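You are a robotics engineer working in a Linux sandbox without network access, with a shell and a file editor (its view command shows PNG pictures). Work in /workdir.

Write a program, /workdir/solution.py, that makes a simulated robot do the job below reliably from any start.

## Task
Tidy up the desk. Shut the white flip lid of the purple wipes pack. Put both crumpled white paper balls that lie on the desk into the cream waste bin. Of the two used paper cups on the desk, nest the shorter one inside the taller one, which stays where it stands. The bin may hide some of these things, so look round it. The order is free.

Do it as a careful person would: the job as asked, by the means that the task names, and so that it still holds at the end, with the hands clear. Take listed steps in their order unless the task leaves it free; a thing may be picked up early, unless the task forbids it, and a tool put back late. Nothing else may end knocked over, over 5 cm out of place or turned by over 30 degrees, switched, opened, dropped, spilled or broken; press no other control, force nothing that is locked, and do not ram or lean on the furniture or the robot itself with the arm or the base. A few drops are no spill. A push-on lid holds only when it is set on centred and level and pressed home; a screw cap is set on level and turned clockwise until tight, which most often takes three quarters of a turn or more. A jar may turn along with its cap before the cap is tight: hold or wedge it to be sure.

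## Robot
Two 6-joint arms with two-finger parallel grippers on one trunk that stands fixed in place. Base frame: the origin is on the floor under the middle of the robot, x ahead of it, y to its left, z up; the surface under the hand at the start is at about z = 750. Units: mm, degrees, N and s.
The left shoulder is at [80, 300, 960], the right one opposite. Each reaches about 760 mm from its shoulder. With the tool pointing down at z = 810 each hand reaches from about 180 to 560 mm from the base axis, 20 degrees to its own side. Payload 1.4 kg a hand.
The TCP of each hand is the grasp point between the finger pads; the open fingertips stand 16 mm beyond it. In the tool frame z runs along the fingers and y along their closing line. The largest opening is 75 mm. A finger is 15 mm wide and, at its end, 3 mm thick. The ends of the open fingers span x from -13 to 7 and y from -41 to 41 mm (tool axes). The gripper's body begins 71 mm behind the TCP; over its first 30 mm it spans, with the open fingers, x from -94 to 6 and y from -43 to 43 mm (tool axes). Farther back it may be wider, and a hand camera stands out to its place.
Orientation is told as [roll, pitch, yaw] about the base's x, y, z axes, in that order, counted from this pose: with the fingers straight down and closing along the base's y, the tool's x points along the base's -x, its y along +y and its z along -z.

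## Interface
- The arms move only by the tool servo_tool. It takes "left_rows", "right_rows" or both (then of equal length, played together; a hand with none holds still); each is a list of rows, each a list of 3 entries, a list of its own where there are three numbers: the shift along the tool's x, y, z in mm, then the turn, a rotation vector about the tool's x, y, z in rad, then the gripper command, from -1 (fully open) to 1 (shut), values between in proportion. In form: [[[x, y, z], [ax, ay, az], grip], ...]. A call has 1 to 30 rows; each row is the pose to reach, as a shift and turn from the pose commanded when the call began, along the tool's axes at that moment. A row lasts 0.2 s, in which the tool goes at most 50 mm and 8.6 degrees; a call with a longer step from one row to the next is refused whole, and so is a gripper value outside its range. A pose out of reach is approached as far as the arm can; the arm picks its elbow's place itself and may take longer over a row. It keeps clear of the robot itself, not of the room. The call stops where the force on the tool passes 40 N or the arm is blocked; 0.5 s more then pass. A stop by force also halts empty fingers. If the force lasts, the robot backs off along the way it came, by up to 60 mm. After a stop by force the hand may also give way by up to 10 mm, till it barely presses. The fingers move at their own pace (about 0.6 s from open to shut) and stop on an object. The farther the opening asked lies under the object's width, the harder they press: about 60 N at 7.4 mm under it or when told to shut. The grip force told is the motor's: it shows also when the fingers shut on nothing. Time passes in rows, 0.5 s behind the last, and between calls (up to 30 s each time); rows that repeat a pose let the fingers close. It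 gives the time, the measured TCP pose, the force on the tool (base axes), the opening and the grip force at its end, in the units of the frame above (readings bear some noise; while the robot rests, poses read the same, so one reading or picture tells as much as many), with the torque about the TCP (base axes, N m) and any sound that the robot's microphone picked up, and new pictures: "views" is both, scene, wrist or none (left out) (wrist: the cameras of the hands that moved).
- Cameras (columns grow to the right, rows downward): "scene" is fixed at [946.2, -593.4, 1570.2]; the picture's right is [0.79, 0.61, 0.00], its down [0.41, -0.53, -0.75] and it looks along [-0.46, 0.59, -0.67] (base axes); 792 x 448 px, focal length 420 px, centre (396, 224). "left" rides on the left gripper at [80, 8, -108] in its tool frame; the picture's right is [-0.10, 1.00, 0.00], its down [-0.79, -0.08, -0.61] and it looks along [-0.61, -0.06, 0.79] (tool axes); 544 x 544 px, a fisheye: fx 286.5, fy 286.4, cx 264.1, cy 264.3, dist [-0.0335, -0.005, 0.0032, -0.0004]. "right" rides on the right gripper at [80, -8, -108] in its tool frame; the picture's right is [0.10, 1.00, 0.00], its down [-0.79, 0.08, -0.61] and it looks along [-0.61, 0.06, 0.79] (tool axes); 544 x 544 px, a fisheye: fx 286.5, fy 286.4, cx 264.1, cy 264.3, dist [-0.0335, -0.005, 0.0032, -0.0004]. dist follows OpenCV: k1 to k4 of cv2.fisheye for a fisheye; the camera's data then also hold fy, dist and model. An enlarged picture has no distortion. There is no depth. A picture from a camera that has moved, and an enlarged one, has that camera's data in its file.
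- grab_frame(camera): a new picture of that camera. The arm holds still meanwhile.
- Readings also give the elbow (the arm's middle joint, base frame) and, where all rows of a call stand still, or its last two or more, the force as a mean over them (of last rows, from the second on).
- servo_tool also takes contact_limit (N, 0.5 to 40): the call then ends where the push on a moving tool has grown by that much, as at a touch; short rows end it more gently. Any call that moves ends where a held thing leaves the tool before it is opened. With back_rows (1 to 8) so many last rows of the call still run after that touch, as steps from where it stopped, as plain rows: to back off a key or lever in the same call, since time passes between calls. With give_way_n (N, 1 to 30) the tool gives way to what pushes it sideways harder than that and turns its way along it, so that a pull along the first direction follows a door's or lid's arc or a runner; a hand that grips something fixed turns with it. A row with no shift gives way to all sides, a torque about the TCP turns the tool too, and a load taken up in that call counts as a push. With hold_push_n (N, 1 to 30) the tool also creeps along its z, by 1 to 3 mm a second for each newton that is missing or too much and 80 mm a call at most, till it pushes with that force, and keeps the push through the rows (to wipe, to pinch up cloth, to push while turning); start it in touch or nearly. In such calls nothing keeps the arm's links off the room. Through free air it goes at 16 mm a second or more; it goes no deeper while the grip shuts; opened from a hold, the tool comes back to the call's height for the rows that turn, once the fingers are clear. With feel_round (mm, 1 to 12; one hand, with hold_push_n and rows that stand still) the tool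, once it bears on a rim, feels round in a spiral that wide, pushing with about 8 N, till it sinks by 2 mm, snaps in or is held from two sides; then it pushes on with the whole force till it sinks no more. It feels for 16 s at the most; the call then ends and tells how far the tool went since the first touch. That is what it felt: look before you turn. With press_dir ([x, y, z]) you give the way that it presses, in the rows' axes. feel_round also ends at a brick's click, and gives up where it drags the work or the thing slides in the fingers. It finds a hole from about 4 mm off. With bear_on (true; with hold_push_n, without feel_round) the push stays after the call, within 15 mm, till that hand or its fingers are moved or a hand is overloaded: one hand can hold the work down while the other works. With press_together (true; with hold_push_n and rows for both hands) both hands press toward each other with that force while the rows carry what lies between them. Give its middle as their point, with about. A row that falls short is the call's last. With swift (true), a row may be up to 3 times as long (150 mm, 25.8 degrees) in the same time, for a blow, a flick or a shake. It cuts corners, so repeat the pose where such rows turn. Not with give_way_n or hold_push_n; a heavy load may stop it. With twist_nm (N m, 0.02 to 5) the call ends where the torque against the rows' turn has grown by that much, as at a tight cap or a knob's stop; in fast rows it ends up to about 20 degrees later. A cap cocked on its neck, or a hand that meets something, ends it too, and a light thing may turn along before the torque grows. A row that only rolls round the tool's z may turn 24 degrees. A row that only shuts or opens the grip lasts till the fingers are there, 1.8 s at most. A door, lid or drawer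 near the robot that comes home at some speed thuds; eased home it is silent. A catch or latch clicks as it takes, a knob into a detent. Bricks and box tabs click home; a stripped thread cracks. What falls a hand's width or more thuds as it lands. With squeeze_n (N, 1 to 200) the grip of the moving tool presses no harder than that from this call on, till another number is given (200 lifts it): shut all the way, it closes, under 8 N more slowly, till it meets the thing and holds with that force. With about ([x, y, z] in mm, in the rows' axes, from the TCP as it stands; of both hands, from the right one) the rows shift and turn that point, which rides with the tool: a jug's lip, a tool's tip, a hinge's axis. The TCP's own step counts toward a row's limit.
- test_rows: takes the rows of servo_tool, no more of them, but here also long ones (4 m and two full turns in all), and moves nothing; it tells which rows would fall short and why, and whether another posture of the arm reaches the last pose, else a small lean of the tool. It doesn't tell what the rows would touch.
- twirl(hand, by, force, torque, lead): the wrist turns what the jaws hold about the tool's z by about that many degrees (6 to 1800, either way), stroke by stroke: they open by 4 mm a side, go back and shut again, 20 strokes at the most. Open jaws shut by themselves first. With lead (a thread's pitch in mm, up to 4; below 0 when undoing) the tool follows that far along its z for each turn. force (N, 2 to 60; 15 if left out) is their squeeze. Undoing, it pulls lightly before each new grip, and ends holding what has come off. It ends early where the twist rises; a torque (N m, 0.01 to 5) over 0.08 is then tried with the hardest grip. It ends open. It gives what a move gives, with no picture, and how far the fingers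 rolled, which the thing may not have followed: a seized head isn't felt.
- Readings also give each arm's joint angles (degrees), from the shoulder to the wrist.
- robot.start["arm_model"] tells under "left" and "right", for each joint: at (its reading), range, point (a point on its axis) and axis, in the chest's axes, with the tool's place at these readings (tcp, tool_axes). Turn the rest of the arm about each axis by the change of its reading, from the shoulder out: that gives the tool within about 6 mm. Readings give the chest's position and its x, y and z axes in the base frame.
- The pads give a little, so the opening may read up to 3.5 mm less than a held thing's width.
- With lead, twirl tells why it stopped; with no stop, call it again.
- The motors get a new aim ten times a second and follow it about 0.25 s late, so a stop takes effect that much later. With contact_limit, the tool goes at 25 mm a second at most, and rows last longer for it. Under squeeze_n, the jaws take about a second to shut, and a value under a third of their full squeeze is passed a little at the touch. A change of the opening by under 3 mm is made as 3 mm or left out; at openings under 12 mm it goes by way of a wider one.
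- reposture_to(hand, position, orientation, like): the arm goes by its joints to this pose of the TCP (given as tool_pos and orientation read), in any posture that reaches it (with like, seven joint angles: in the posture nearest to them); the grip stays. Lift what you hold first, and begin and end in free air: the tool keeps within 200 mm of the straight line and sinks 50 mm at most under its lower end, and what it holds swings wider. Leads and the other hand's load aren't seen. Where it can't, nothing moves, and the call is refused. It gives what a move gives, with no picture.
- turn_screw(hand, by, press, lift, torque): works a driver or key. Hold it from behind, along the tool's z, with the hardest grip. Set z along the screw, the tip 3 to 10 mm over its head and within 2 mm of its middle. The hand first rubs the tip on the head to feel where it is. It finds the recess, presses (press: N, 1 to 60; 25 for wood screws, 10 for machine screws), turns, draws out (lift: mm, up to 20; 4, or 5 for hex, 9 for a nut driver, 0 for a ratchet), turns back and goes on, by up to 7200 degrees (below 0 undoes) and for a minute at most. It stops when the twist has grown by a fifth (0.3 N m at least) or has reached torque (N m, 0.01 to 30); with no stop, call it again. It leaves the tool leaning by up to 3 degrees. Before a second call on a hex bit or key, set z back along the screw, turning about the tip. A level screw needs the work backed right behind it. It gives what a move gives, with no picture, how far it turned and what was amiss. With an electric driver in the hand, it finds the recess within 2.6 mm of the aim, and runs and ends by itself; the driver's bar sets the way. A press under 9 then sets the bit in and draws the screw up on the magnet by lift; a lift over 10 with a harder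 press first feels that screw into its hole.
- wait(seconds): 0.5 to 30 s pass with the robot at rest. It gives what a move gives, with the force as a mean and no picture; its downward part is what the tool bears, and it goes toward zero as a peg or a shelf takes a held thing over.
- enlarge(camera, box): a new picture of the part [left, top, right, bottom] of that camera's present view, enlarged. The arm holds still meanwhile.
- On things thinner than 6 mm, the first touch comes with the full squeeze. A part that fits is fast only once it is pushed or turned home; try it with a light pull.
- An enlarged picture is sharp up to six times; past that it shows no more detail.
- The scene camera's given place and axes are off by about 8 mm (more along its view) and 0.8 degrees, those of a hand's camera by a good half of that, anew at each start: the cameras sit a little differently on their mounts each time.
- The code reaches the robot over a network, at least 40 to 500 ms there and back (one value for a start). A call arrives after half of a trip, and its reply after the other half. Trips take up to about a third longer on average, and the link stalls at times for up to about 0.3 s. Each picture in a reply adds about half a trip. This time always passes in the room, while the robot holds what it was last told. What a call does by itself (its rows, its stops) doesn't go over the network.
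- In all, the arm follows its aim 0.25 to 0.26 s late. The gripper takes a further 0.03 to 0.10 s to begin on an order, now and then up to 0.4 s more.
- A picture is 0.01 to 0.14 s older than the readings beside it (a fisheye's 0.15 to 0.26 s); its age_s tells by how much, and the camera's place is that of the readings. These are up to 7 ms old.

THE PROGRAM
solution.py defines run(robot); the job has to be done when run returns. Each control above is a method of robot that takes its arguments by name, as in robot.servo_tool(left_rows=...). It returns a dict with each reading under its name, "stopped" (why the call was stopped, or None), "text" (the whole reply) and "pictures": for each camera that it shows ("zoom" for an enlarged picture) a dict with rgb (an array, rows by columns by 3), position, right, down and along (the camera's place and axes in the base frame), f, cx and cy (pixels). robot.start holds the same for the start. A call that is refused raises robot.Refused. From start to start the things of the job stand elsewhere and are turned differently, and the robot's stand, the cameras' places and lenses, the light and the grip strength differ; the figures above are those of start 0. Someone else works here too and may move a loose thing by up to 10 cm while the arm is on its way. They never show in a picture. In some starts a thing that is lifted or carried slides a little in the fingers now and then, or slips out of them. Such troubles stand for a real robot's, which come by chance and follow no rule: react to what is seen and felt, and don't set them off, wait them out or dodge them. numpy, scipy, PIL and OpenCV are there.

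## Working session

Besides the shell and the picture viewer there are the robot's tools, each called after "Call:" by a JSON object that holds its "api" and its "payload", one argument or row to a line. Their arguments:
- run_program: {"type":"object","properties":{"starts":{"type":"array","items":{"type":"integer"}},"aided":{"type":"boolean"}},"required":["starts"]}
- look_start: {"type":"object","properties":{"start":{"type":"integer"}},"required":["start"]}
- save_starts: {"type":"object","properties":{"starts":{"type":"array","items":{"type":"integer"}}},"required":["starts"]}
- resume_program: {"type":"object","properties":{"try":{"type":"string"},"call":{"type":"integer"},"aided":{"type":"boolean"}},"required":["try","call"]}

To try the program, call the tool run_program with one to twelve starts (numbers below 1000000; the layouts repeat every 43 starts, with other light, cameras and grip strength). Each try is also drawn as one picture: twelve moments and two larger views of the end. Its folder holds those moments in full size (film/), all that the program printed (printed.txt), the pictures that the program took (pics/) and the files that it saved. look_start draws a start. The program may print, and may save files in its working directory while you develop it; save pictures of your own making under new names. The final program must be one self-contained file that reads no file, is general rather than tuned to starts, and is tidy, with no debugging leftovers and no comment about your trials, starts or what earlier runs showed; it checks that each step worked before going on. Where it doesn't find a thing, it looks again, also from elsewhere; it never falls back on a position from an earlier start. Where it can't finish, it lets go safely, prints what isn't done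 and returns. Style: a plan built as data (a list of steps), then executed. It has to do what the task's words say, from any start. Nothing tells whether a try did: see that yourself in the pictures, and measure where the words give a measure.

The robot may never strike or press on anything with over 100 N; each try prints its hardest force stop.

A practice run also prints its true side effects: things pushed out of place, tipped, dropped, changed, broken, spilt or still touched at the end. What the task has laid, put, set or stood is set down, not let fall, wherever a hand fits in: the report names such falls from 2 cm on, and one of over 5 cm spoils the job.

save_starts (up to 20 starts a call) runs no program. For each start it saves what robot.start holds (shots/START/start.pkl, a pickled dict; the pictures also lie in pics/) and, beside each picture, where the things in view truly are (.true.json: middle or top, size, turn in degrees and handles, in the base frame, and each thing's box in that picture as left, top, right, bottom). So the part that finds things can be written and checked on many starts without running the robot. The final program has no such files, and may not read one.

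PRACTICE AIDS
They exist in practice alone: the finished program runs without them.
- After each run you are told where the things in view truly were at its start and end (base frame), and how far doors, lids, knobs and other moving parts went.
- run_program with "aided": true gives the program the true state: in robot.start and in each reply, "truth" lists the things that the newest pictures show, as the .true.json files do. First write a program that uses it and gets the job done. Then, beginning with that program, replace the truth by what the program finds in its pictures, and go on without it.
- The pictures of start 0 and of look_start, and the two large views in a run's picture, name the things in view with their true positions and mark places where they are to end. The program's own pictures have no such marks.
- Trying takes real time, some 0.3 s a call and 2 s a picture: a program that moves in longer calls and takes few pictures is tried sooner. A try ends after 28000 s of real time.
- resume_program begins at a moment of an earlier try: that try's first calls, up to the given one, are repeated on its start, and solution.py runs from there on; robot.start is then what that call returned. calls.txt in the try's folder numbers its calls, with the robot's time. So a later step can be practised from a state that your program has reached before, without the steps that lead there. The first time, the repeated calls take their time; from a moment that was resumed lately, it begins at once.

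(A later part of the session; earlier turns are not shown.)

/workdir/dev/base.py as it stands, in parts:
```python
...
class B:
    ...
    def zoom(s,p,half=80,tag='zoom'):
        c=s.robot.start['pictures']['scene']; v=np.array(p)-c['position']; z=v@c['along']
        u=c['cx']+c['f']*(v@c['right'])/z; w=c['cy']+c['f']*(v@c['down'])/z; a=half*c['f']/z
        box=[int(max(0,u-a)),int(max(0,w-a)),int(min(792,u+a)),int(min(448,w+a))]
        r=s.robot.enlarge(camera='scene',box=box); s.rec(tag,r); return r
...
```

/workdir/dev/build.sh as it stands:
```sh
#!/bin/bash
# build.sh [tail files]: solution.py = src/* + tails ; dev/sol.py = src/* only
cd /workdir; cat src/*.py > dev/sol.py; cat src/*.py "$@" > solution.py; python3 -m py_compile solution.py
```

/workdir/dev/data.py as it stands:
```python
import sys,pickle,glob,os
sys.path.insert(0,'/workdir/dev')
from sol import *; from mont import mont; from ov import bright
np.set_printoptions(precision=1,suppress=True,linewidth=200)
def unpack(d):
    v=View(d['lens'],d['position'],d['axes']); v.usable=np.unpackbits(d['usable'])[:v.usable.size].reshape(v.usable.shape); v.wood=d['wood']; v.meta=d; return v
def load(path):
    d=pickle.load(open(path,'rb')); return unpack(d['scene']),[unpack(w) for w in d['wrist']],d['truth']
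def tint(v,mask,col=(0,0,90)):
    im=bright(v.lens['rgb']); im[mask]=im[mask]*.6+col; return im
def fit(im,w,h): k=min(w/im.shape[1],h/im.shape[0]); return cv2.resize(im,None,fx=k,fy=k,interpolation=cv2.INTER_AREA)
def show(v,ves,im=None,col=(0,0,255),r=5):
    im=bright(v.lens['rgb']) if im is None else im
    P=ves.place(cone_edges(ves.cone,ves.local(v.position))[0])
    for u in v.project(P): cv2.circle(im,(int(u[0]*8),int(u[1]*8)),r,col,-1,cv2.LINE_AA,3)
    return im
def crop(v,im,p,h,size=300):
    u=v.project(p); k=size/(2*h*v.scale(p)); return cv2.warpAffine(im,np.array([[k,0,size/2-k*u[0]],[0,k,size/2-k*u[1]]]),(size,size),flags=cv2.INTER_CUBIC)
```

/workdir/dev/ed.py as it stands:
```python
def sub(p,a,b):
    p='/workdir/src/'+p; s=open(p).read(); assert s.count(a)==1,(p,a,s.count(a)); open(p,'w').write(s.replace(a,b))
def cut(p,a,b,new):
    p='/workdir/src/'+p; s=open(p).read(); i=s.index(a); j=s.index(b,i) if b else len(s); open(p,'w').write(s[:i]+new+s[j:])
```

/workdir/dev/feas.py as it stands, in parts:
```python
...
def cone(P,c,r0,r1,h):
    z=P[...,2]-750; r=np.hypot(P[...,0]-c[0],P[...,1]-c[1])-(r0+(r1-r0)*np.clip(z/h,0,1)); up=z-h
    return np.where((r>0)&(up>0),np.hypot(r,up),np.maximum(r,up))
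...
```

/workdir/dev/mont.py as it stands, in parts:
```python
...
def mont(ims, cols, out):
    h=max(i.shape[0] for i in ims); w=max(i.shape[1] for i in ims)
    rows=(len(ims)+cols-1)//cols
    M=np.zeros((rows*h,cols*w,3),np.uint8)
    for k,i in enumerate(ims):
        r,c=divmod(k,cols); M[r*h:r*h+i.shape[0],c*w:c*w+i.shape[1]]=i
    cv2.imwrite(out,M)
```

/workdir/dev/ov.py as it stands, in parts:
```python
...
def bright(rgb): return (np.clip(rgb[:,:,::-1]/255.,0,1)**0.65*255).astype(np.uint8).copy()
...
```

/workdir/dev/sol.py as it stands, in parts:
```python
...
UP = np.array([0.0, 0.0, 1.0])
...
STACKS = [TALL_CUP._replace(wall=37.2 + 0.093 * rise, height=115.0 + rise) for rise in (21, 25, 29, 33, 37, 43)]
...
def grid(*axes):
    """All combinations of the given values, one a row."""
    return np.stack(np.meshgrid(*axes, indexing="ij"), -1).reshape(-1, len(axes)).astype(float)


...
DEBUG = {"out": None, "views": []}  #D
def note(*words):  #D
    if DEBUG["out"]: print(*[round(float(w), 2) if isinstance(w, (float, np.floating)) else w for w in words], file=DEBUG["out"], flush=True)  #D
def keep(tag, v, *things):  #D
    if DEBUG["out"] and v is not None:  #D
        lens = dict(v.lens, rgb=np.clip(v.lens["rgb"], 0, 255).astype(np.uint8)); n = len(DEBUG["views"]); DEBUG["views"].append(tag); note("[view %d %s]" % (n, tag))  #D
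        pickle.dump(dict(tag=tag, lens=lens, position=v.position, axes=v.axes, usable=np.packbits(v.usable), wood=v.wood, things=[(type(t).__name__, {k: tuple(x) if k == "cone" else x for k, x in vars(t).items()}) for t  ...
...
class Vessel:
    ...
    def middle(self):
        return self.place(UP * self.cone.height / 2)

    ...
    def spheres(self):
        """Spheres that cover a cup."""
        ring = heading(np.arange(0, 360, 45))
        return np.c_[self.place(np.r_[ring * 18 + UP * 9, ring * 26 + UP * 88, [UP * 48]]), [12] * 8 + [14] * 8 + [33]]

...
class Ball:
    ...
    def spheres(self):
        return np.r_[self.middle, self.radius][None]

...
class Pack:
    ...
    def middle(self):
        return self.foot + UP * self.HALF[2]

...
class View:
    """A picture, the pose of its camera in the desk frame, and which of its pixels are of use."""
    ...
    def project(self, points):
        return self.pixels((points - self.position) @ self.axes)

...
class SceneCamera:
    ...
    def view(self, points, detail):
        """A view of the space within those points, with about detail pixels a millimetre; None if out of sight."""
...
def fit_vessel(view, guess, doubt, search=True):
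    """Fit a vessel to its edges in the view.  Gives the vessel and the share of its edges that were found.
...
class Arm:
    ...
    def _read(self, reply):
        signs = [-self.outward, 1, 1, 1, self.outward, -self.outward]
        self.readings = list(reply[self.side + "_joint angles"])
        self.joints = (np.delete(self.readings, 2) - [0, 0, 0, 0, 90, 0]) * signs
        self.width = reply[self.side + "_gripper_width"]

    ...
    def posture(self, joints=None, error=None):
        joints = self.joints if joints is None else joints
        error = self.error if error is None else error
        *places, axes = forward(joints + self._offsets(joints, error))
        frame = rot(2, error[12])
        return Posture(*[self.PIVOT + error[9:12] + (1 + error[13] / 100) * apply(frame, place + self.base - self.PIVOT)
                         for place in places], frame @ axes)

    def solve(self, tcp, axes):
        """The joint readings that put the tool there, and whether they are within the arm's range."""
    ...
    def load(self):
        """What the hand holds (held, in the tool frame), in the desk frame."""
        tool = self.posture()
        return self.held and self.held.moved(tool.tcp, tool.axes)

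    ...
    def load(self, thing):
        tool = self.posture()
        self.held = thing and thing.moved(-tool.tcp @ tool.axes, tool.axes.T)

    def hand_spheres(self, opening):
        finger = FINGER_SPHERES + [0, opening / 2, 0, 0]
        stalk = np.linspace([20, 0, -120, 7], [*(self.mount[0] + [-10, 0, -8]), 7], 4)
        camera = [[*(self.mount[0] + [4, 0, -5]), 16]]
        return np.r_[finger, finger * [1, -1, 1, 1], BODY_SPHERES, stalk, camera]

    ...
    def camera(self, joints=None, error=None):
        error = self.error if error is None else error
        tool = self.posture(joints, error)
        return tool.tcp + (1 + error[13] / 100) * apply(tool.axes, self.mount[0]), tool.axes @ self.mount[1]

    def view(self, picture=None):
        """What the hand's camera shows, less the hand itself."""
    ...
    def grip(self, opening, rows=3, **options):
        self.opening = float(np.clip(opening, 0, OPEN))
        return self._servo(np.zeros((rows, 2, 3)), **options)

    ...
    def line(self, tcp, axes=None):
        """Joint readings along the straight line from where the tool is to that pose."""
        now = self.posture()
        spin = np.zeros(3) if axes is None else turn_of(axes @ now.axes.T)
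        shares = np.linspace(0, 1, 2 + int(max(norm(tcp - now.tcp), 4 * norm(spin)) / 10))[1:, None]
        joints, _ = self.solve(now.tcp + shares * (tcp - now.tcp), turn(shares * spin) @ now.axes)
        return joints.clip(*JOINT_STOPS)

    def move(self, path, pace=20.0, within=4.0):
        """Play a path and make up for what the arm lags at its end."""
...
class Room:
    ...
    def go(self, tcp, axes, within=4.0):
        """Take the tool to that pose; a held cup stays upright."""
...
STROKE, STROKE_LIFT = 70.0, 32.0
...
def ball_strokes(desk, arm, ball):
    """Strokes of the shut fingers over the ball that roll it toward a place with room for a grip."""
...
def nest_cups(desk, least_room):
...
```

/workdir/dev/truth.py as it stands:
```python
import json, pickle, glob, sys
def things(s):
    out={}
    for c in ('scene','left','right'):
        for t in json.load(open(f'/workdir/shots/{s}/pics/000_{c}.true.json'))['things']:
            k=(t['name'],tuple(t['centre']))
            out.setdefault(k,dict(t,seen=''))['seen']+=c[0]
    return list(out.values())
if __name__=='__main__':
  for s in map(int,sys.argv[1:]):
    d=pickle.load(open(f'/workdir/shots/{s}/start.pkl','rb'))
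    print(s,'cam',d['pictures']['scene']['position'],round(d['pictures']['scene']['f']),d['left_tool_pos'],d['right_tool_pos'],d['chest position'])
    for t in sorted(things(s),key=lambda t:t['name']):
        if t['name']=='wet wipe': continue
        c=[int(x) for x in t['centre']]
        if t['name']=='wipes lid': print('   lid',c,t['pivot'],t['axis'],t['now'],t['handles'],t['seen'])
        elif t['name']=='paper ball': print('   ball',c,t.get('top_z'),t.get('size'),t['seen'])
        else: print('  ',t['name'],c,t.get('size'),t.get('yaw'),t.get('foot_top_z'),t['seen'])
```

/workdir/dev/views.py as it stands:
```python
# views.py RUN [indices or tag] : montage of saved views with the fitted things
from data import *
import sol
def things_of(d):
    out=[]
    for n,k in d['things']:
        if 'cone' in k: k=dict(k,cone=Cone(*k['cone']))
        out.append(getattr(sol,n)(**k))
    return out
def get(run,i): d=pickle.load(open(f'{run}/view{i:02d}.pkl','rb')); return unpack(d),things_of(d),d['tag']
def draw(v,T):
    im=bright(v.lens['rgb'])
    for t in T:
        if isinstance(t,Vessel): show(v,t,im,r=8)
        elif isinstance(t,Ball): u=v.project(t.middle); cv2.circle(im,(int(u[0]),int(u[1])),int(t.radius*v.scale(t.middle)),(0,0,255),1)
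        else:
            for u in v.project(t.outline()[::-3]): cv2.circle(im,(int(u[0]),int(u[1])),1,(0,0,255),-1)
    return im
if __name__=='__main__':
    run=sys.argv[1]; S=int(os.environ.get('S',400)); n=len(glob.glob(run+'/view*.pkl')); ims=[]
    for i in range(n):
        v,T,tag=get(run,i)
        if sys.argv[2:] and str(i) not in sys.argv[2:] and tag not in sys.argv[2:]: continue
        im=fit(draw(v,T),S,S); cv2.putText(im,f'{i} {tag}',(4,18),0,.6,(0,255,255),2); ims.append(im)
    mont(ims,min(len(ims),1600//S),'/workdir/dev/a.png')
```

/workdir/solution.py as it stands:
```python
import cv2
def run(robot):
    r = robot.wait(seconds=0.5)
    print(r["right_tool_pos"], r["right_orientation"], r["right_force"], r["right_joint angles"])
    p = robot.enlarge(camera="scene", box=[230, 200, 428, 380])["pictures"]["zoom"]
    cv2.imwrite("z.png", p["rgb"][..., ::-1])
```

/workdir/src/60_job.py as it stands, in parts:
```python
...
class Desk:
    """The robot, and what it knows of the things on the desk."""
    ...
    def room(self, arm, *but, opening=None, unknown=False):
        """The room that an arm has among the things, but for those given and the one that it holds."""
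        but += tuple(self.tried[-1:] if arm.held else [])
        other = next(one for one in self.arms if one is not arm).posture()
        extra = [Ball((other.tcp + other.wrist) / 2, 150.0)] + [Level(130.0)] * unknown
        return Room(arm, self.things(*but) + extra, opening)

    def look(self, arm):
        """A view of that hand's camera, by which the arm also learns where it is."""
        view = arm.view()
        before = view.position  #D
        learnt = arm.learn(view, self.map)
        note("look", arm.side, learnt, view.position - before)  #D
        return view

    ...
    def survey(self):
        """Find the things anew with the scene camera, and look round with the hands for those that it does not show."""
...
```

Call:
{"api": "resume_program", "payload": {
  "try": "029_start9",
  "call": 124
}}

```text
start 9: the program ran to its end; ended at 225 s after 2 calls; force stops 0; side effects: paper ball far is still touched; picture: runs/030_start9/film.png
truly, at the start (base frame, mm): wipes lid middle [710.0, 204.0, 845.0], turned to 100.0 degrees (shut 0.0, open 150.0); paper ball middle [772.0, -298.0, 773.0]; waste bin middle [503.0, -56.0, 878.0], turned 67.0 degrees; paper ball middle [537.0, 205.0, 768.0]; used paper cup middle [535.0, -347.0, 799.0], turned -23.0 degrees; tall used paper cup middle [687.0, -276.0, 808.0], turned 22.0 degrees; wet wipe middle [710.0, 170.0, 799.0], its own corners [[642.0, 132.0, 798.0], [643.0, 203.0, 802.0], [778.0, 203.0, 802.0], [777.0, 132.0, 798.0]], 36% lying open; wet wipes pack middle [710.0, 170.0, 781.0], turned -90.0 degrees
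truly, at the end (base frame, mm): wipes lid middle [710.0, 169.0, 816.0], turned to -0.0 degrees (shut 0.0, open 150.0); paper ball middle [773.0, -299.0, 772.0]; waste bin middle [503.0, -56.0, 878.0], turned 67.0 degrees; paper ball middle [466.0, -42.0, 773.0]; used paper cup middle [687.0, -276.0, 847.0], turned -19.0 degrees; tall used paper cup middle [687.0, -276.0, 808.0], turned 22.0 degrees; charging plug middle [715.0, -469.0, 754.0], turned 90.0 degrees; bottle cap middle [905.0, -387.0, 940.0], turned -90.0 degrees; forward arrow key middle [921.0, -170.0, 766.0], slid to -0.0 (shut 0.0, open 1.0); down arrow key middle [921.0, -151.0, 766.0], slid to -0.0 (shut 0.0, open 1.0); end key middle [939.0, -171.0, 766.0], slid to -0.0 (shut 0.0, open 1.0); up arrow key middle [921.0, -132.0, 766.0], slid to -0.0 (shut 0.0, open 1.0); page down key middle [957.0, -171.0, 766.0], slid to -0.0 (shut 0.0, open 1.0); second shift key middle [939.0, -140.0, 766.0], slid to -0.0 (shut 0.0, open 1.0); back arrow key middle [920.0, -113.0, 766.0], slid to -0.0 (shut 0.0, open 1.0); page up key middle [975.0, -170.0, 766.0], slid to -0.0 (shut 0.0, open 1.0)
truly, parts that move: wipes lid turns from 0 (shut) to 150 (open) degrees: 100 at the start, -0 to 100 on the way, -0 at the end; small notebook cover turns from 0 (shut) to 175 (open) degrees: -0 at the start, -0 to -0 on the way, -0 at the end; earbud case lid turns from 0 (shut) to 105 (open) degrees: -0 at the start, -0 to -0 on the way, -0 at the end; forward arrow key slides from 0 (shut) to 1 (open) mm: -0 at the start, -0 to -0 on the way, -0 at the end; ctrl key slides from 0 (shut) to 1 (open) mm: -0 at the start, -0 to -0 on the way, -0 at the end; fn key slides from 0 (shut) to 1 (open) mm: -0 at the start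, -0 to -0 on the way, -0 at the end; click pad slides from 0 (shut) to 1 (open) mm: -0 at the start, -0 to -0 on the way, -0 at the end; lock key slides from 0 (shut) to 1 (open) mm: -0 at the start, -0 to -0 on the way, -0 at the end
[778.5, -313.7, 776.7] [75.2, -0.7, -72.8] [1.4, 0.5, 1.0] [-10.1, 94.8, 0.0, 31.6, -19.8, 63.8, 81.8]
```

Call:
{"api": "resume_program", "payload": {
  "try": "029_start9",
  "call": 150
}}

```text
start 9: the program ran to its end; ended at 279 s after 2 calls; force stops 0; side effects: none; picture: runs/031_start9/film.png
truly, at the start (base frame, mm): wipes lid middle [710.0, 204.0, 845.0], turned to 100.0 degrees (shut 0.0, open 150.0); paper ball middle [772.0, -298.0, 773.0]; waste bin middle [503.0, -56.0, 878.0], turned 67.0 degrees; paper ball middle [537.0, 205.0, 768.0]; used paper cup middle [535.0, -347.0, 799.0], turned -23.0 degrees; tall used paper cup middle [687.0, -276.0, 808.0], turned 22.0 degrees; wet wipe middle [710.0, 170.0, 799.0], its own corners [[642.0, 132.0, 798.0], [643.0, 203.0, 802.0], [778.0, 203.0, 802.0], [777.0, 132.0, 798.0]], 36% lying open; wet wipes pack middle [710.0, 170.0, 781.0], turned -90.0 degrees
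truly, at the end (base frame, mm): wipes lid middle [710.0, 169.0, 816.0], turned to -0.0 degrees (shut 0.0, open 150.0); paper ball middle [770.0, -295.0, 773.0]; waste bin middle [503.0, -56.0, 878.0], turned 67.0 degrees; used paper cup middle [687.0, -276.0, 847.0], turned -19.0 degrees; tall used paper cup middle [687.0, -276.0, 808.0], turned 22.0 degrees; drinking bottle middle [905.0, -385.0, 845.0], turned -90.0 degrees; bottle cap middle [905.0, -387.0, 940.0], turned -90.0 degrees; charging cable middle [877.0, -578.0, 759.0]; forward arrow key middle [921.0, -170.0, 766.0], slid to -0.0 (shut 0.0, open 1.0); end key middle [939.0, -171.0, 766.0], slid to -0.0 (shut 0.0, open 1.0); down arrow key middle [921.0, -151.0, 766.0], slid to -0.0 (shut 0.0, open 1.0); page down key middle [957.0, -171.0, 766.0], slid to -0.0 (shut 0.0, open 1.0); up arrow key middle [921.0, -132.0, 766.0], slid to -0.0 (shut 0.0, open 1.0); second shift key middle [939.0, -140.0, 766.0], slid to -0.0 (shut 0.0, open 1.0); page up key middle [975.0, -170.0, 766.0], slid to -0.0 (shut 0.0, open 1.0); back arrow key middle [920.0, -113.0, 766.0], slid to -0.0 (shut 0.0, open 1.0)
truly, parts that move: wipes lid turns from 0 (shut) to 150 (open) degrees: 100 at the start, -0 to 100 on the way, -0 at the end; forward arrow key slides from 0 (shut) to 1 (open) mm: -0 at the start, -0 to -0 on the way, -0 at the end; down arrow key slides from 0 (shut) to 1 (open) mm: -0 at the start, -0 to -0 on the way, -0 at the end; end key slides from 0 (shut) to 1 (open) mm: -0 at the start, -0 to -0 on the way, -0 at the end; up arrow key slides from 0 (shut) to 1 (open) mm: -0 at the start, -0 to -0 on the way, -0 at the end; page down key slides from 0 (shut) to 1 (open) mm: -0 at the start, -0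 to -0 on the way, -0 at the end; second shift key slides from 0 (shut) to 1 (open) mm: -0 at the start, -0 to -0 on the way, -0 at the end; back arrow key slides from 0 (shut) to 1 (open) mm: -0 at the start, -0 to -0 on the way, -0 at the end
[747.0, -360.8, 796.1] [73.8, -0.6, -68.7] [-12.7, 4.2, 5.0] [-16.1, 84.7, 0.0, 46.3, -21.0, 54.5, 77.4]
```

```bash
cd /workdir; python3 -c "
import cv2,numpy as np
a=[cv2.imread(f'runs/{r}_start9/z.png') for r in ('030','031')]
cv2.imwrite('dev/a.png',np.hstack([cv2.convertScaleAbs(cv2.resize(x,(600,545)),alpha=1.5) for x in a]))"
```

```text
(no output)
```

View /workdir/dev/a.png

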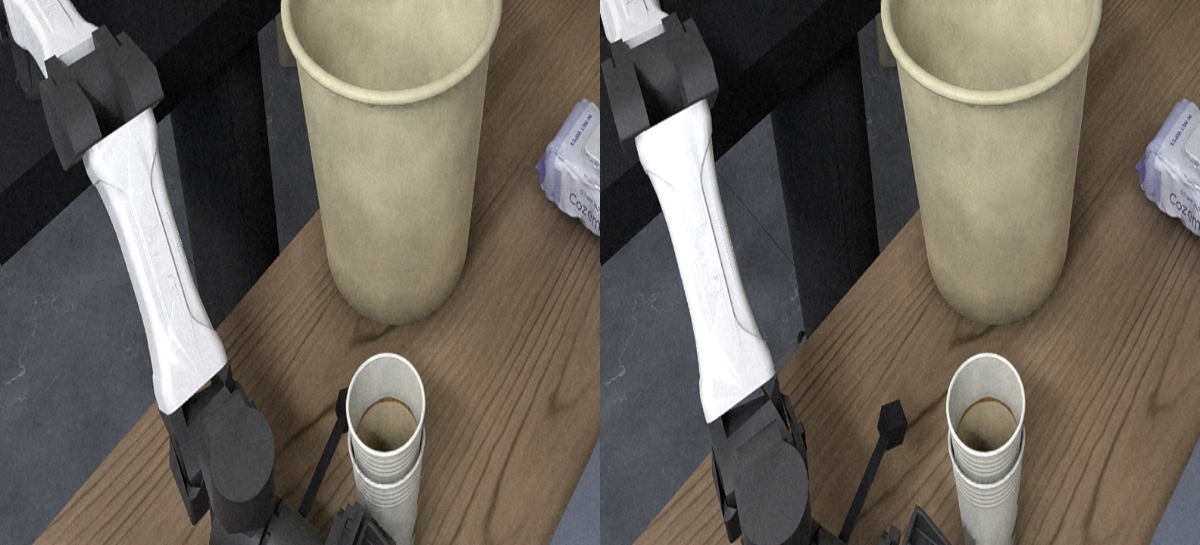

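```bash
cd /workdir/dev; cat > t29.py <<'E'
from views import *
run='../runs/029_start9'; ims=[]
_,T,_=get(run,27); st=[t for t in T if isinstance(t,Vessel) and t.cone.height<200][0]
for i in (28,30,32):
    v,B,_=get(run,i); print(i,v.position,v.axes.T*100); ims.append(fit(draw(v,[st]+B),500,500))
    f,sh=fit_vessel(v,st,[25,25,5,0,0]); print(f.foot-st.foot,sh)
mont(ims,3,'a.png')
E
python3 t29.py; grep "^cup\|over" ../runs/029_start9/out.txt | cut -c1-130
```

```text
28 [ 634.5 -264.9  809.9] [[ 14.   15.5  97.8]
 [-37.  -90.8  19.7]
 [ 91.9 -38.9  -7. ]]
[ 5.2 -6.2 -1.3] 0.8888888888888888
30 [ 626.5 -266.1  806. ] [[ 21.   17.7  96.2]
 [-29.8 -92.5  23.5]
 [ 93.1 -33.6 -14.2]]
[23.2 -6.8 -6.3] 0.8867924528301887
32 [ 622.4 -272.7  771.2] [[  4.1  37.6  92.6]
 [-30.4 -87.8  37. ]
 [ 95.2 -29.7   7.8]]
[18.8 -3.7 -4.3] 0.5272727272727272
== look over the desk
cups (array([ 533.3, -347.4,  750. ]), 1.0, 0.79) (array([ 678.1, -268.4,  750. ]), 0.57, 0.96)
== look over the desk
cups (array([ 533.3, -347.3,  750. ]), 1.0, 0.78) (array([ 677.1, -268.3,  750. ]), 0.61, 0.98)
== look over the desk
cups (array([ 533.3, -347.3,  750. ]), 1.0, 0.76) (array([ 677.3, -268.4,  750. ]), 0.59, 0.96)
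cup 98.0 [ 532.9 -348.1  750.1] [-0.9 -0.8  0.1] [ 0.1 -0.6  0. ] 0.91
cup 98.0 [ 531.7 -348.7  749.1] [-0.8 -0.7 -1. ] [ 0.2 -0.2  0. ] 0.96
cup 98.0 [ 531.8 -349.2  749.6] [ 0.4 -0.4  0.4] [0.  0.2 0. ] 0.97
cup 98.0 [ 531.  -349.7  749. ] [-0.9 -0.2 -0.5] [-0.3  0.   0. ] 0.92
cup 115.0 [ 684.  -278.5  750.9] [-2.6 -2.1  0.9] [0.1 0.3 0. ] 0.83
cup 115.0 [ 684.  -282.6  751.3] [ 0.2 -3.9  0.5] [-0.2  0.6  0. ] 0.86
  over [-0.2  3.4 -0.8] 2.5 74.61
cup 115.0 [ 684.7 -282.9  752. ] [-0.2 -0.3  0.7] [-0.1 -0.4  0. ] 0.91
  over [ 0.  -0.1 -1.4] 2.5 71.01
cup 115.0 [ 684.3 -282.6  753.8] [-0.2  0.2  1.8] [ 0.1 -0.2  0. ] 0.78
  over [-0.2 -0.3 -2.6] 2.5 57.51
cup 115.0 [ 684.5 -282.   750. ] [-0.1  0.7 -3.7] [-0.  -0.5  0. ] 0.91
  over [-0.3 -1.   2.1] 2.5 46.38
== look over the desk
== look over the desk
== look over the desk
```

View /workdir/dev/a.png

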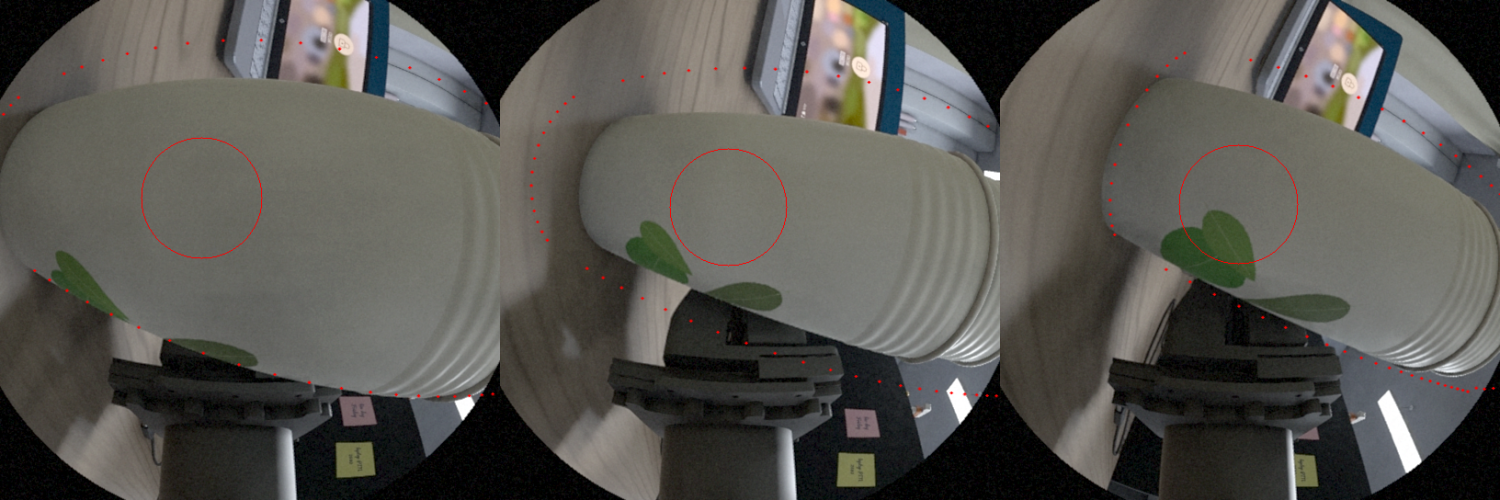

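```bash
cd /workdir/dev; python3 - <<'E'
from ed import *
sub('60_job.py','note("look", arm.side, learnt, view.position - before)  #D','note("look", arm.side, learnt, view.position - before, arm.error, arm.joints); keep("look", view)  #D')
E
cat > tail_roll.py <<'E'


def run(robot):
    DEBUG["out"]=open('out.txt','w')
    desk=Desk(robot); desk.survey()
    for a in desk.arms: note(a.side, a.error, a.mount[0])
    nest_cups(desk, 12); DEBUG["play"]=1
    arm=desk.arms[1]; ball=min(desk.balls,key=lambda b:b.middle[1])
    stroke=max(ball_strokes(desk,arm,ball),key=lambda s:s.score); axes=stroke.axes
    def snap(tag):
        v=desk.scene.view(grid([560,820],[-440,-240],[750,880]),2.0); c,r=arm.spheres(arm.joints,arm.hand_spheres(0)); note(tag,arm.joints,arm.posture().tcp)
        keep(tag,v,*[Ball(c[i],r[i]) for i in (0,17,-13,-14,-15,-16)]); keep(tag,arm.view(),desk.tall)
    arm.grip(0, rows=6, squeeze_n=15)
    desk.room(arm).go(stroke.start + STROKE_LIFT * UP, axes); snap("hover")
    desk.look(arm)
    for place, within in ((stroke.start + STROKE_LIFT * UP, 2.5), (stroke.start, 2.5), (stroke.end, 8)):
        arm.move(arm.line(place, axes), pace=6, within=within); snap("s")
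E
bash build.sh dev/tail_roll.py
```

```text
(no output)
```

Call:
{"api": "run_program", "payload": {
  "starts": [9],
  "aided": true
}}

```text
start 9: the program ran to its end; ended at 130 s after 82 calls; force stops 0; side effects: none; picture: runs/032_start9/film.png
truly, at the start (base frame, mm): wipes lid middle [710.0, 204.0, 845.0], turned to 100.0 degrees (shut 0.0, open 150.0); paper ball middle [772.0, -298.0, 773.0]; waste bin middle [503.0, -56.0, 878.0], turned 67.0 degrees; paper ball middle [537.0, 205.0, 768.0]; used paper cup middle [535.0, -347.0, 799.0], turned -23.0 degrees; tall used paper cup middle [687.0, -276.0, 808.0], turned 22.0 degrees; wet wipe middle [710.0, 170.0, 799.0], its own corners [[642.0, 132.0, 798.0], [643.0, 203.0, 802.0], [778.0, 203.0, 802.0], [777.0, 132.0, 798.0]], 36% lying open; wet wipes pack middle [710.0, 170.0, 781.0], turned -90.0 degrees
truly, at the end (base frame, mm): wipes lid middle [710.0, 204.0, 845.0], turned to 100.0 degrees (shut 0.0, open 150.0); paper ball middle [746.0, -328.0, 780.0]; waste bin middle [503.0, -56.0, 878.0], turned 67.0 degrees; paper ball middle [537.0, 205.0, 768.0]; used paper cup middle [687.0, -276.0, 846.0], turned -20.0 degrees; tall used paper cup middle [687.0, -276.0, 808.0], turned 22.0 degrees; charging plug middle [715.0, -469.0, 754.0], turned 90.0 degrees; drinking bottle middle [905.0, -385.0, 845.0], turned -90.0 degrees; bottle cap middle [905.0, -387.0, 940.0], turned -90.0 degrees; forward arrow key middle [921.0, -170.0, 766.0], slid to -0.0 (shut 0.0, open 1.0); end key middle [939.0, -171.0, 766.0], slid to -0.0 (shut 0.0, open 1.0); down arrow key middle [921.0, -151.0, 766.0], slid to -0.0 (shut 0.0, open 1.0); page down key middle [957.0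, -171.0, 766.0], slid to -0.0 (shut 0.0, open 1.0); up arrow key middle [921.0, -132.0, 766.0], slid to -0.0 (shut 0.0, open 1.0); second shift key middle [939.0, -140.0, 766.0], slid to -0.0 (shut 0.0, open 1.0); page up key middle [975.0, -170.0, 766.0], slid to -0.0 (shut 0.0, open 1.0)
truly, parts that move: wipes lid turns from 0 (shut) to 150 (open) degrees: 100 at the start, 100 to 100 on the way, 100 at the end; small notebook cover turns from 0 (shut) to 175 (open) degrees: -0 at the start, -0 to -0 on the way, -0 at the end; earbud case lid turns from 0 (shut) to 105 (open) degrees: -0 at the start, -0 to -0 on the way, -0 at the end; forward arrow key slides from 0 (shut) to 1 (open) mm: -0 at the start, -0 to -0 on the way, -0 at the end; down arrow key slides from 0 (shut) to 1 (open) mm: -0 at the start, -0 to -0 on the way, -0 at the end; end key slides from 0 (shut) to 1 (open) mm: -0 at the start, -0 to -0 on the way, -0 at the end; up arrow key slides from 0 (shut) to 1 (open) mm: -0 at the start, -0 to -0 on the way, -0 at the end; page down key slides from 0 (shut) to 1 (open) mm: -0 at the start, -0 to -0 on the way, -0 at the end
```

```bash
cd /workdir; grep "^left\|^right\|^look\|^hover\|^s \|play\|stroke" runs/032_start9/out.txt | cut -c1-230; cd dev; S=400 python3 views.py ../runs/032_start9 hover s
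```

```text
left [-0.1 -0.1 -0.1 -0.1  0.9 -2.9  0.1  0.3  1.2  2.1  3.2 -0.9 -0.3  1.1] [  79.     9.1 -104.3]
right [  0.    0.2  -2.2  -3.9  -1.7   2.3   0.9   0.4   0.2 -24.1   4.3   0.4  -0.7   0.4] [  81.7   -6.2 -106.7]
look right True [-2.2  0.   2.2] [ -0.    0.1  -1.6  -4.5  -1.7   2.4   0.9   0.5   0.2 -25.1   3.3   3.4  -0.6   0.1] [ -6.6  26.2 148.2 -55.1   4.   -3.3]
stroke -120.12 120 0 5.23 20.89 15.0 78.0 90.0
stroke -120.12 120 9 12.28 20.89 15.0 78.0 90.0
  play 29 want [ 11.7  93.6 -78.5 -87.7  24.9  86.4] left [0.  0.1 0.5 0.4 0.  0.1] [-1.9  0.6 -6.1] at [86.9 39.6] 
  play 1 want [0.  0.1 0.5 0.4 0.  0.1] left [ 0.  -0.2  0.3 -0.2 -0.1 -0.1] [-0.  -0.   0.9] at [87.2 39.8] 
hover [ -9.9  87.2  39.8 -19.4  26.7  82. ] [ 755.1 -314.4  819.6]
look right True [0.1 1.2 5. ] [  0.1   0.5  -1.4  -4.5  -1.8   2.7   0.3   0.2   0.  -27.3   2.3   3.6  -0.4  -0.1] [ -9.9  87.2  39.8 -19.4  26.7  82. ]
  play 2 want [-0.1  0.6 -0.5  0.4 -0.3 -0.3] left [ 0.2 -0.2  0.5 -0.3 -0.1 -0.1] [-0.4  2.3 -0.3] at [88.  38.8] 
s [-10.2  88.   38.8 -18.7  26.5  81.8] [ 755.4 -316.7  820.7]
  play 6 want [ 0.2  7.5 -8.2  0.6 -0.1 -0.1] left [-0.  -0.5  1.7 -0.9 -0.1  0.1] [-2.   0.1 -4.6] at [96.  28.9] 
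  play 4 want [-0.  -0.5  1.7 -0.9 -0.1  0.1] left [-0.   0.4 -0.4  1.4  0.   0.1] [-1.6  0.3 -7.6] at [95.1 31. ] 
  play 4 want [-0.   0.4 -0.4  1.4  0.   0.1] left [-0.1  0.   0.4  0.7  0.   0.1] [-1.9 -1.  -6.3] at [95.5 30.2] 
s [ -9.9  95.5  30.2 -18.8  26.4  81.6] [ 756.9 -313.4  794.7]
  play 14 want [-5.9 -8.3 18.5 -8.2  5.6 -1.5] left [ 0.  -0.  -0.2  1.1  0.2 -0.1] [-0.5  0.8 -1.5] at [87.2 48.9] 
s [-15.8  87.2  48.9 -28.1  31.8  80.2] [ 724.9 -368.   789.9]
```

View /workdir/dev/a.png

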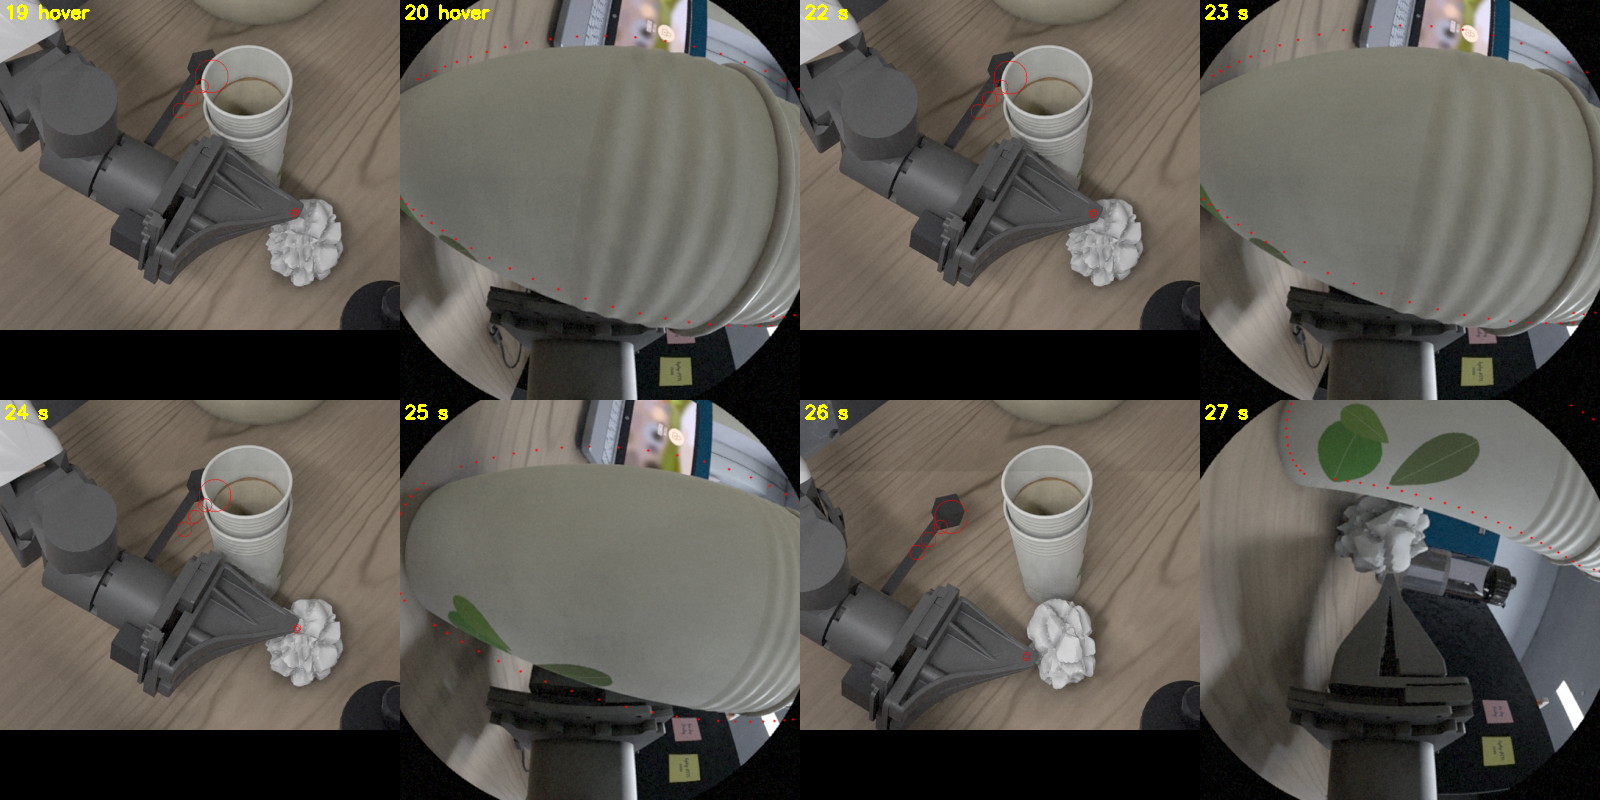

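```bash
cd /workdir; cat > solution.py <<'E'
import cv2
def run(robot):
    print(robot.start["text"][:900])
    for _ in range(2):
        r = robot.wait(seconds=0.5)
        print(r["right_tool_pos"], r["right_orientation"], r["right_force"], r["right_joint angles"])
    p = robot.enlarge(camera="scene", box=[290, 290, 450, 420])["pictures"]["zoom"]
    cv2.imwrite("z.png", p["rgb"][..., ::-1])
E
```

```text
(no output)
```

Call:
{"api": "resume_program", "payload": {
  "try": "029_start9",
  "call": 147
}}

```text
start 9: the program ran to its end; ended at 274 s after 3 calls; force stops 0; side effects: none; picture: runs/033_start9/film.png
truly, at the start (base frame, mm): wipes lid middle [710.0, 204.0, 845.0], turned to 100.0 degrees (shut 0.0, open 150.0); paper ball middle [772.0, -298.0, 773.0]; waste bin middle [503.0, -56.0, 878.0], turned 67.0 degrees; paper ball middle [537.0, 205.0, 768.0]; used paper cup middle [535.0, -347.0, 799.0], turned -23.0 degrees; tall used paper cup middle [687.0, -276.0, 808.0], turned 22.0 degrees; wet wipe middle [710.0, 170.0, 799.0], its own corners [[642.0, 132.0, 798.0], [643.0, 203.0, 802.0], [778.0, 203.0, 802.0], [777.0, 132.0, 798.0]], 36% lying open; wet wipes pack middle [710.0, 170.0, 781.0], turned -90.0 degrees
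truly, at the end (base frame, mm): wipes lid middle [710.0, 169.0, 816.0], turned to -0.0 degrees (shut 0.0, open 150.0); paper ball middle [770.0, -295.0, 773.0]; waste bin middle [503.0, -56.0, 878.0], turned 67.0 degrees; used paper cup middle [687.0, -276.0, 847.0], turned -19.0 degrees; tall used paper cup middle [687.0, -276.0, 808.0], turned 22.0 degrees; forward arrow key middle [921.0, -170.0, 766.0], slid to -0.0 (shut 0.0, open 1.0); bottle cap middle [905.0, -387.0, 940.0], turned -90.0 degrees; down arrow key middle [921.0, -151.0, 766.0], slid to -0.0 (shut 0.0, open 1.0); end key middle [939.0, -171.0, 766.0], slid to -0.0 (shut 0.0, open 1.0); up arrow key middle [921.0, -132.0, 766.0], slid to -0.0 (shut 0.0, open 1.0); page down key middle [957.0, -171.0, 766.0], slid to -0.0 (shut 0.0, open 1.0); second shift key middle [939.0, -140.0, 766.0], slid to -0.0 (shut 0.0, open 1.0); back arrow key middle [920.0, -113.0, 766.0], slid to -0.0 (shut 0.0, open 1.0); enter key middle [956.0, -144.0, 766.0], slid to -0.0 (shut 0.0, open 1.0); page up key middle [975.0, -170.0, 766.0], slid to -0.0 (shut 0.0, open 1.0); second alt key middle [920.0, -93.0, 766.0], slid to -0.0 (shut 0.0, open 1.0)
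truly, parts that move: wipes lid turns from 0 (shut) to 150 (open) degrees: 100 at the start, -0 to 100 on the way, -0 at the end; forward arrow key slides from 0 (shut) to 1 (open) mm: -0 at the start, -0 to -0 on the way, -0 at the end; down arrow key slides from 0 (shut) to 1 (open) mm: -0 at the start, -0 to -0 on the way, -0 at the end; end key slides from 0 (shut) to 1 (open) mm: -0 at the start, -0 to -0 on the way, -0 at the end; up arrow key slides from 0 (shut) to 1 (open) mm: -0 at the start, -0 to -0 on the way, -0 at the end; page down key slides from 0 (shut) to 1 (open) mm: -0 at the start, -0 to -0 on the way, -0 at the end; second shift key slides from 0 (shut) to 1 (open) mm: -0 at the start, -0 to -0 on the way, -0 at the end; back arrow key slides from 0 (shut) to 1 (open) mm: -0 at the start, -0 to -0 on the way, -0 at the end
time: 271.1
left_tool_pos: [233.5, 366.2, 948.7]
left_orientation: [-0.7, -5.0, 17.5]
left_force: [0.7, 0.3, -0.6]
left_wrist_torque: [-0.03, 0.01, 0.02]
left_gripper_width: 75.0
left_gripper_force: 0.0
left_joint angles: [-21.0, -13.6, 0.0, 123.1, 65.6, 89.0, -3.4]
left_elbow: [21.0, 284.9, 1217.1]
right_tool_pos: [772.0, -310.2, 763.8]
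right_orientation: [70.7, 0.3, -69.4]
right_force: [-1.6, 0.0, 1.5]
right_wrist_torque: [0.01, -0.03, 0.0]
right_gripper_width: 0.0
right_gripper_force: 41.4
right_joint angles: [-10.4, 98.3, 0.0, 22.9, -9.0, 60.8, 79.1]
right_elbow: [336.9, -351.0, 921.8]
right joints allow a turn about the tool's z of: [30.0, -200.0]
chest position: [0.1, -0.1, 960.2]
chest axes: [[1.0, 0.0, 0.0], [0.0, 1.0, 0.0], [0.0, 0.0, 1.0]]
[772.0, -310.2, 763.8] [70.7, 0.3, -69.4] [-1.4, -0.1, 0.4] [-10.4, 98.3, 0.0, 22.9, -9.0, 60.8, 79.1]
[772.0, -310.2, 763.8] [70.7, 0.3, -69.4] [-1.8, 0.9, 0.3] [-10.4, 98.3, 0.0, 22.9, -9.0, 60.8, 79.1]
```

```bash
cd /workdir; ls runs/033_start9/film runs/033_start9/pics runs/029_start9/pics | head -30; python3 -c "
import cv2,numpy as np
a=cv2.imread('runs/033_start9/z.png'); f=cv2.imread('runs/033_start9/film.png')
cv2.imwrite('dev/a.png',np.hstack([cv2.convertScaleAbs(cv2.resize(a,(560,455)),alpha=1.5),cv2.resize(f[600:,760:1160],(455,455))]))"
```

```text
runs/029_start9/pics:
000_left.json
000_left.png
000_right.json
000_right.png
000_scene.json
000_scene.png
006_zoom.json
006_zoom.png
007_zoom.json
007_zoom.png
008_zoom.json
008_zoom.png
009_zoom.json
009_zoom.png
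010_zoom.json
010_zoom.png
012_zoom.json
012_zoom.png
013_zoom.json
013_zoom.png
014_zoom.json
014_zoom.png
017_left.json
017_left.png
019_left.json
019_left.png
023_right.json
023_right.png
026_right.json
```

View /workdir/dev/a.png

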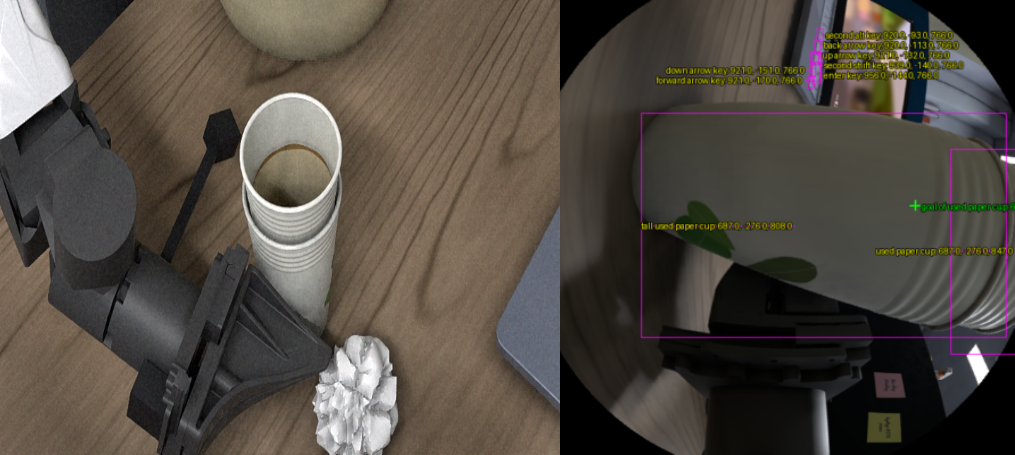

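```bash
cd /workdir/dev; ls ../runs/033_start9/pics | tail -3; cat > t30.py <<'E'
from t_plan import *
from views import *
import json
L,Rr=desk.arms
Rr.error[:]=[0.1,0.5,-1.4,-4.5,-1.8,2.7,0.3,0.2,0,-27.3,2.3,3.6,-0.4,-0.1]; Rr.base=np.array([60,-300,960.])
f=sorted(glob.glob('../runs/033_start9/pics/*zoom.json'))[-1]; j=json.load(open(f)); j['rgb']=cv2.imread(f[:-4]+'png')[...,::-1]
v=View(j)
Rr._read({'right_joint angles':[-10.4, 98.3, 0.0, 22.9, -9.0, 60.8, 79.1],'right_gripper_width':0})
c,r=Rr.spheres(Rr.joints,Rr.hand_spheres(0)); print(Rr.posture().tcp,Rr.camera()[0])
im=draw(v,[Ball(c[i],r[i]) for i in (0,17,-13,-14,-15,-16,-12)]+[Ball(np.array([770,-298.6,772.4]),33),Vessel(STACKS[3],np.array([687,-277.2,750]))])
cv2.imwrite('a.png',im)
E
python3 t30.py
```

```text
182_zoom.json
182_zoom.png
[ 751.5 -312.9  781.2] [ 628.6 -266.7  805.7]
```

View /workdir/dev/a.png

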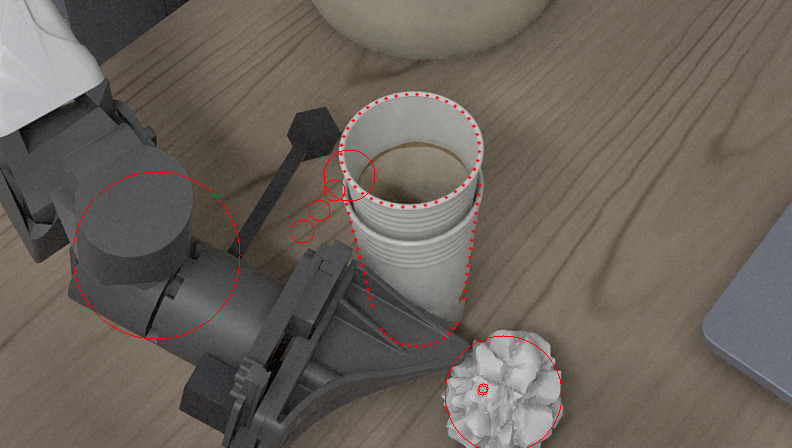

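```bash
cd /workdir/dev; cat > t30.py <<'E'
from t_plan import *
from views import *
import json
L,Rr=desk.arms; ims=[]
E=np.array([0.1,0.5,-1.4,-4.5,-1.8,2.7,0.3,0.2,0,-27.3,2.3,3.6,-0.4,-0.1]); Rr.base=np.array([60,-300,960.])
for run,J in (('030',[-10.1, 94.8, 0.0, 31.6, -19.8, 63.8, 81.8]),('031',[-16.1, 84.7, 0.0, 46.3, -21.0, 54.5, 77.4])):
    f=sorted(glob.glob(f'../runs/{run}_start9/pics/*zoom.json'))[-1]; j=json.load(open(f)); j['rgb']=cv2.imread(f[:-4]+'png')[...,::-1]
    v=View(j); im=bright(v.lens['rgb']); Rr.error[:]=E
    Rr._read({'right_joint angles':J,'right_gripper_width':0}); P=Rr.posture()
    Rr.error[:]=0; Rr.error[9:12]=[-1,-3,0]; j2,_=Rr.solve(P.tcp,P.axes); Q=Rr.posture(j2); print(Rr.joints,j2)
    for p,c in ((P,(0,0,255)),(Q,(0,255,0))):
        pts=v.project(np.array([p.elbow,p.crook,p.knuckle,p.wrist,p.motor])).astype(int); cv2.polylines(im,[pts],0,c,2)
        for u in pts: cv2.circle(im,tuple(map(int,u)),5,c,-1)
    ims.append(im)
cv2.imwrite('a.png',np.hstack(ims))
E
python3 t30.py
```

```text
[-10.1  94.8  31.6 -19.8  26.2  81.8] [-10.   83.5  56.3 -38.   24.   84.6]
[-16.1  84.7  46.3 -21.   35.5  77.4] [-16.3  76.5  64.3 -35.6  33.6  80.1]
```

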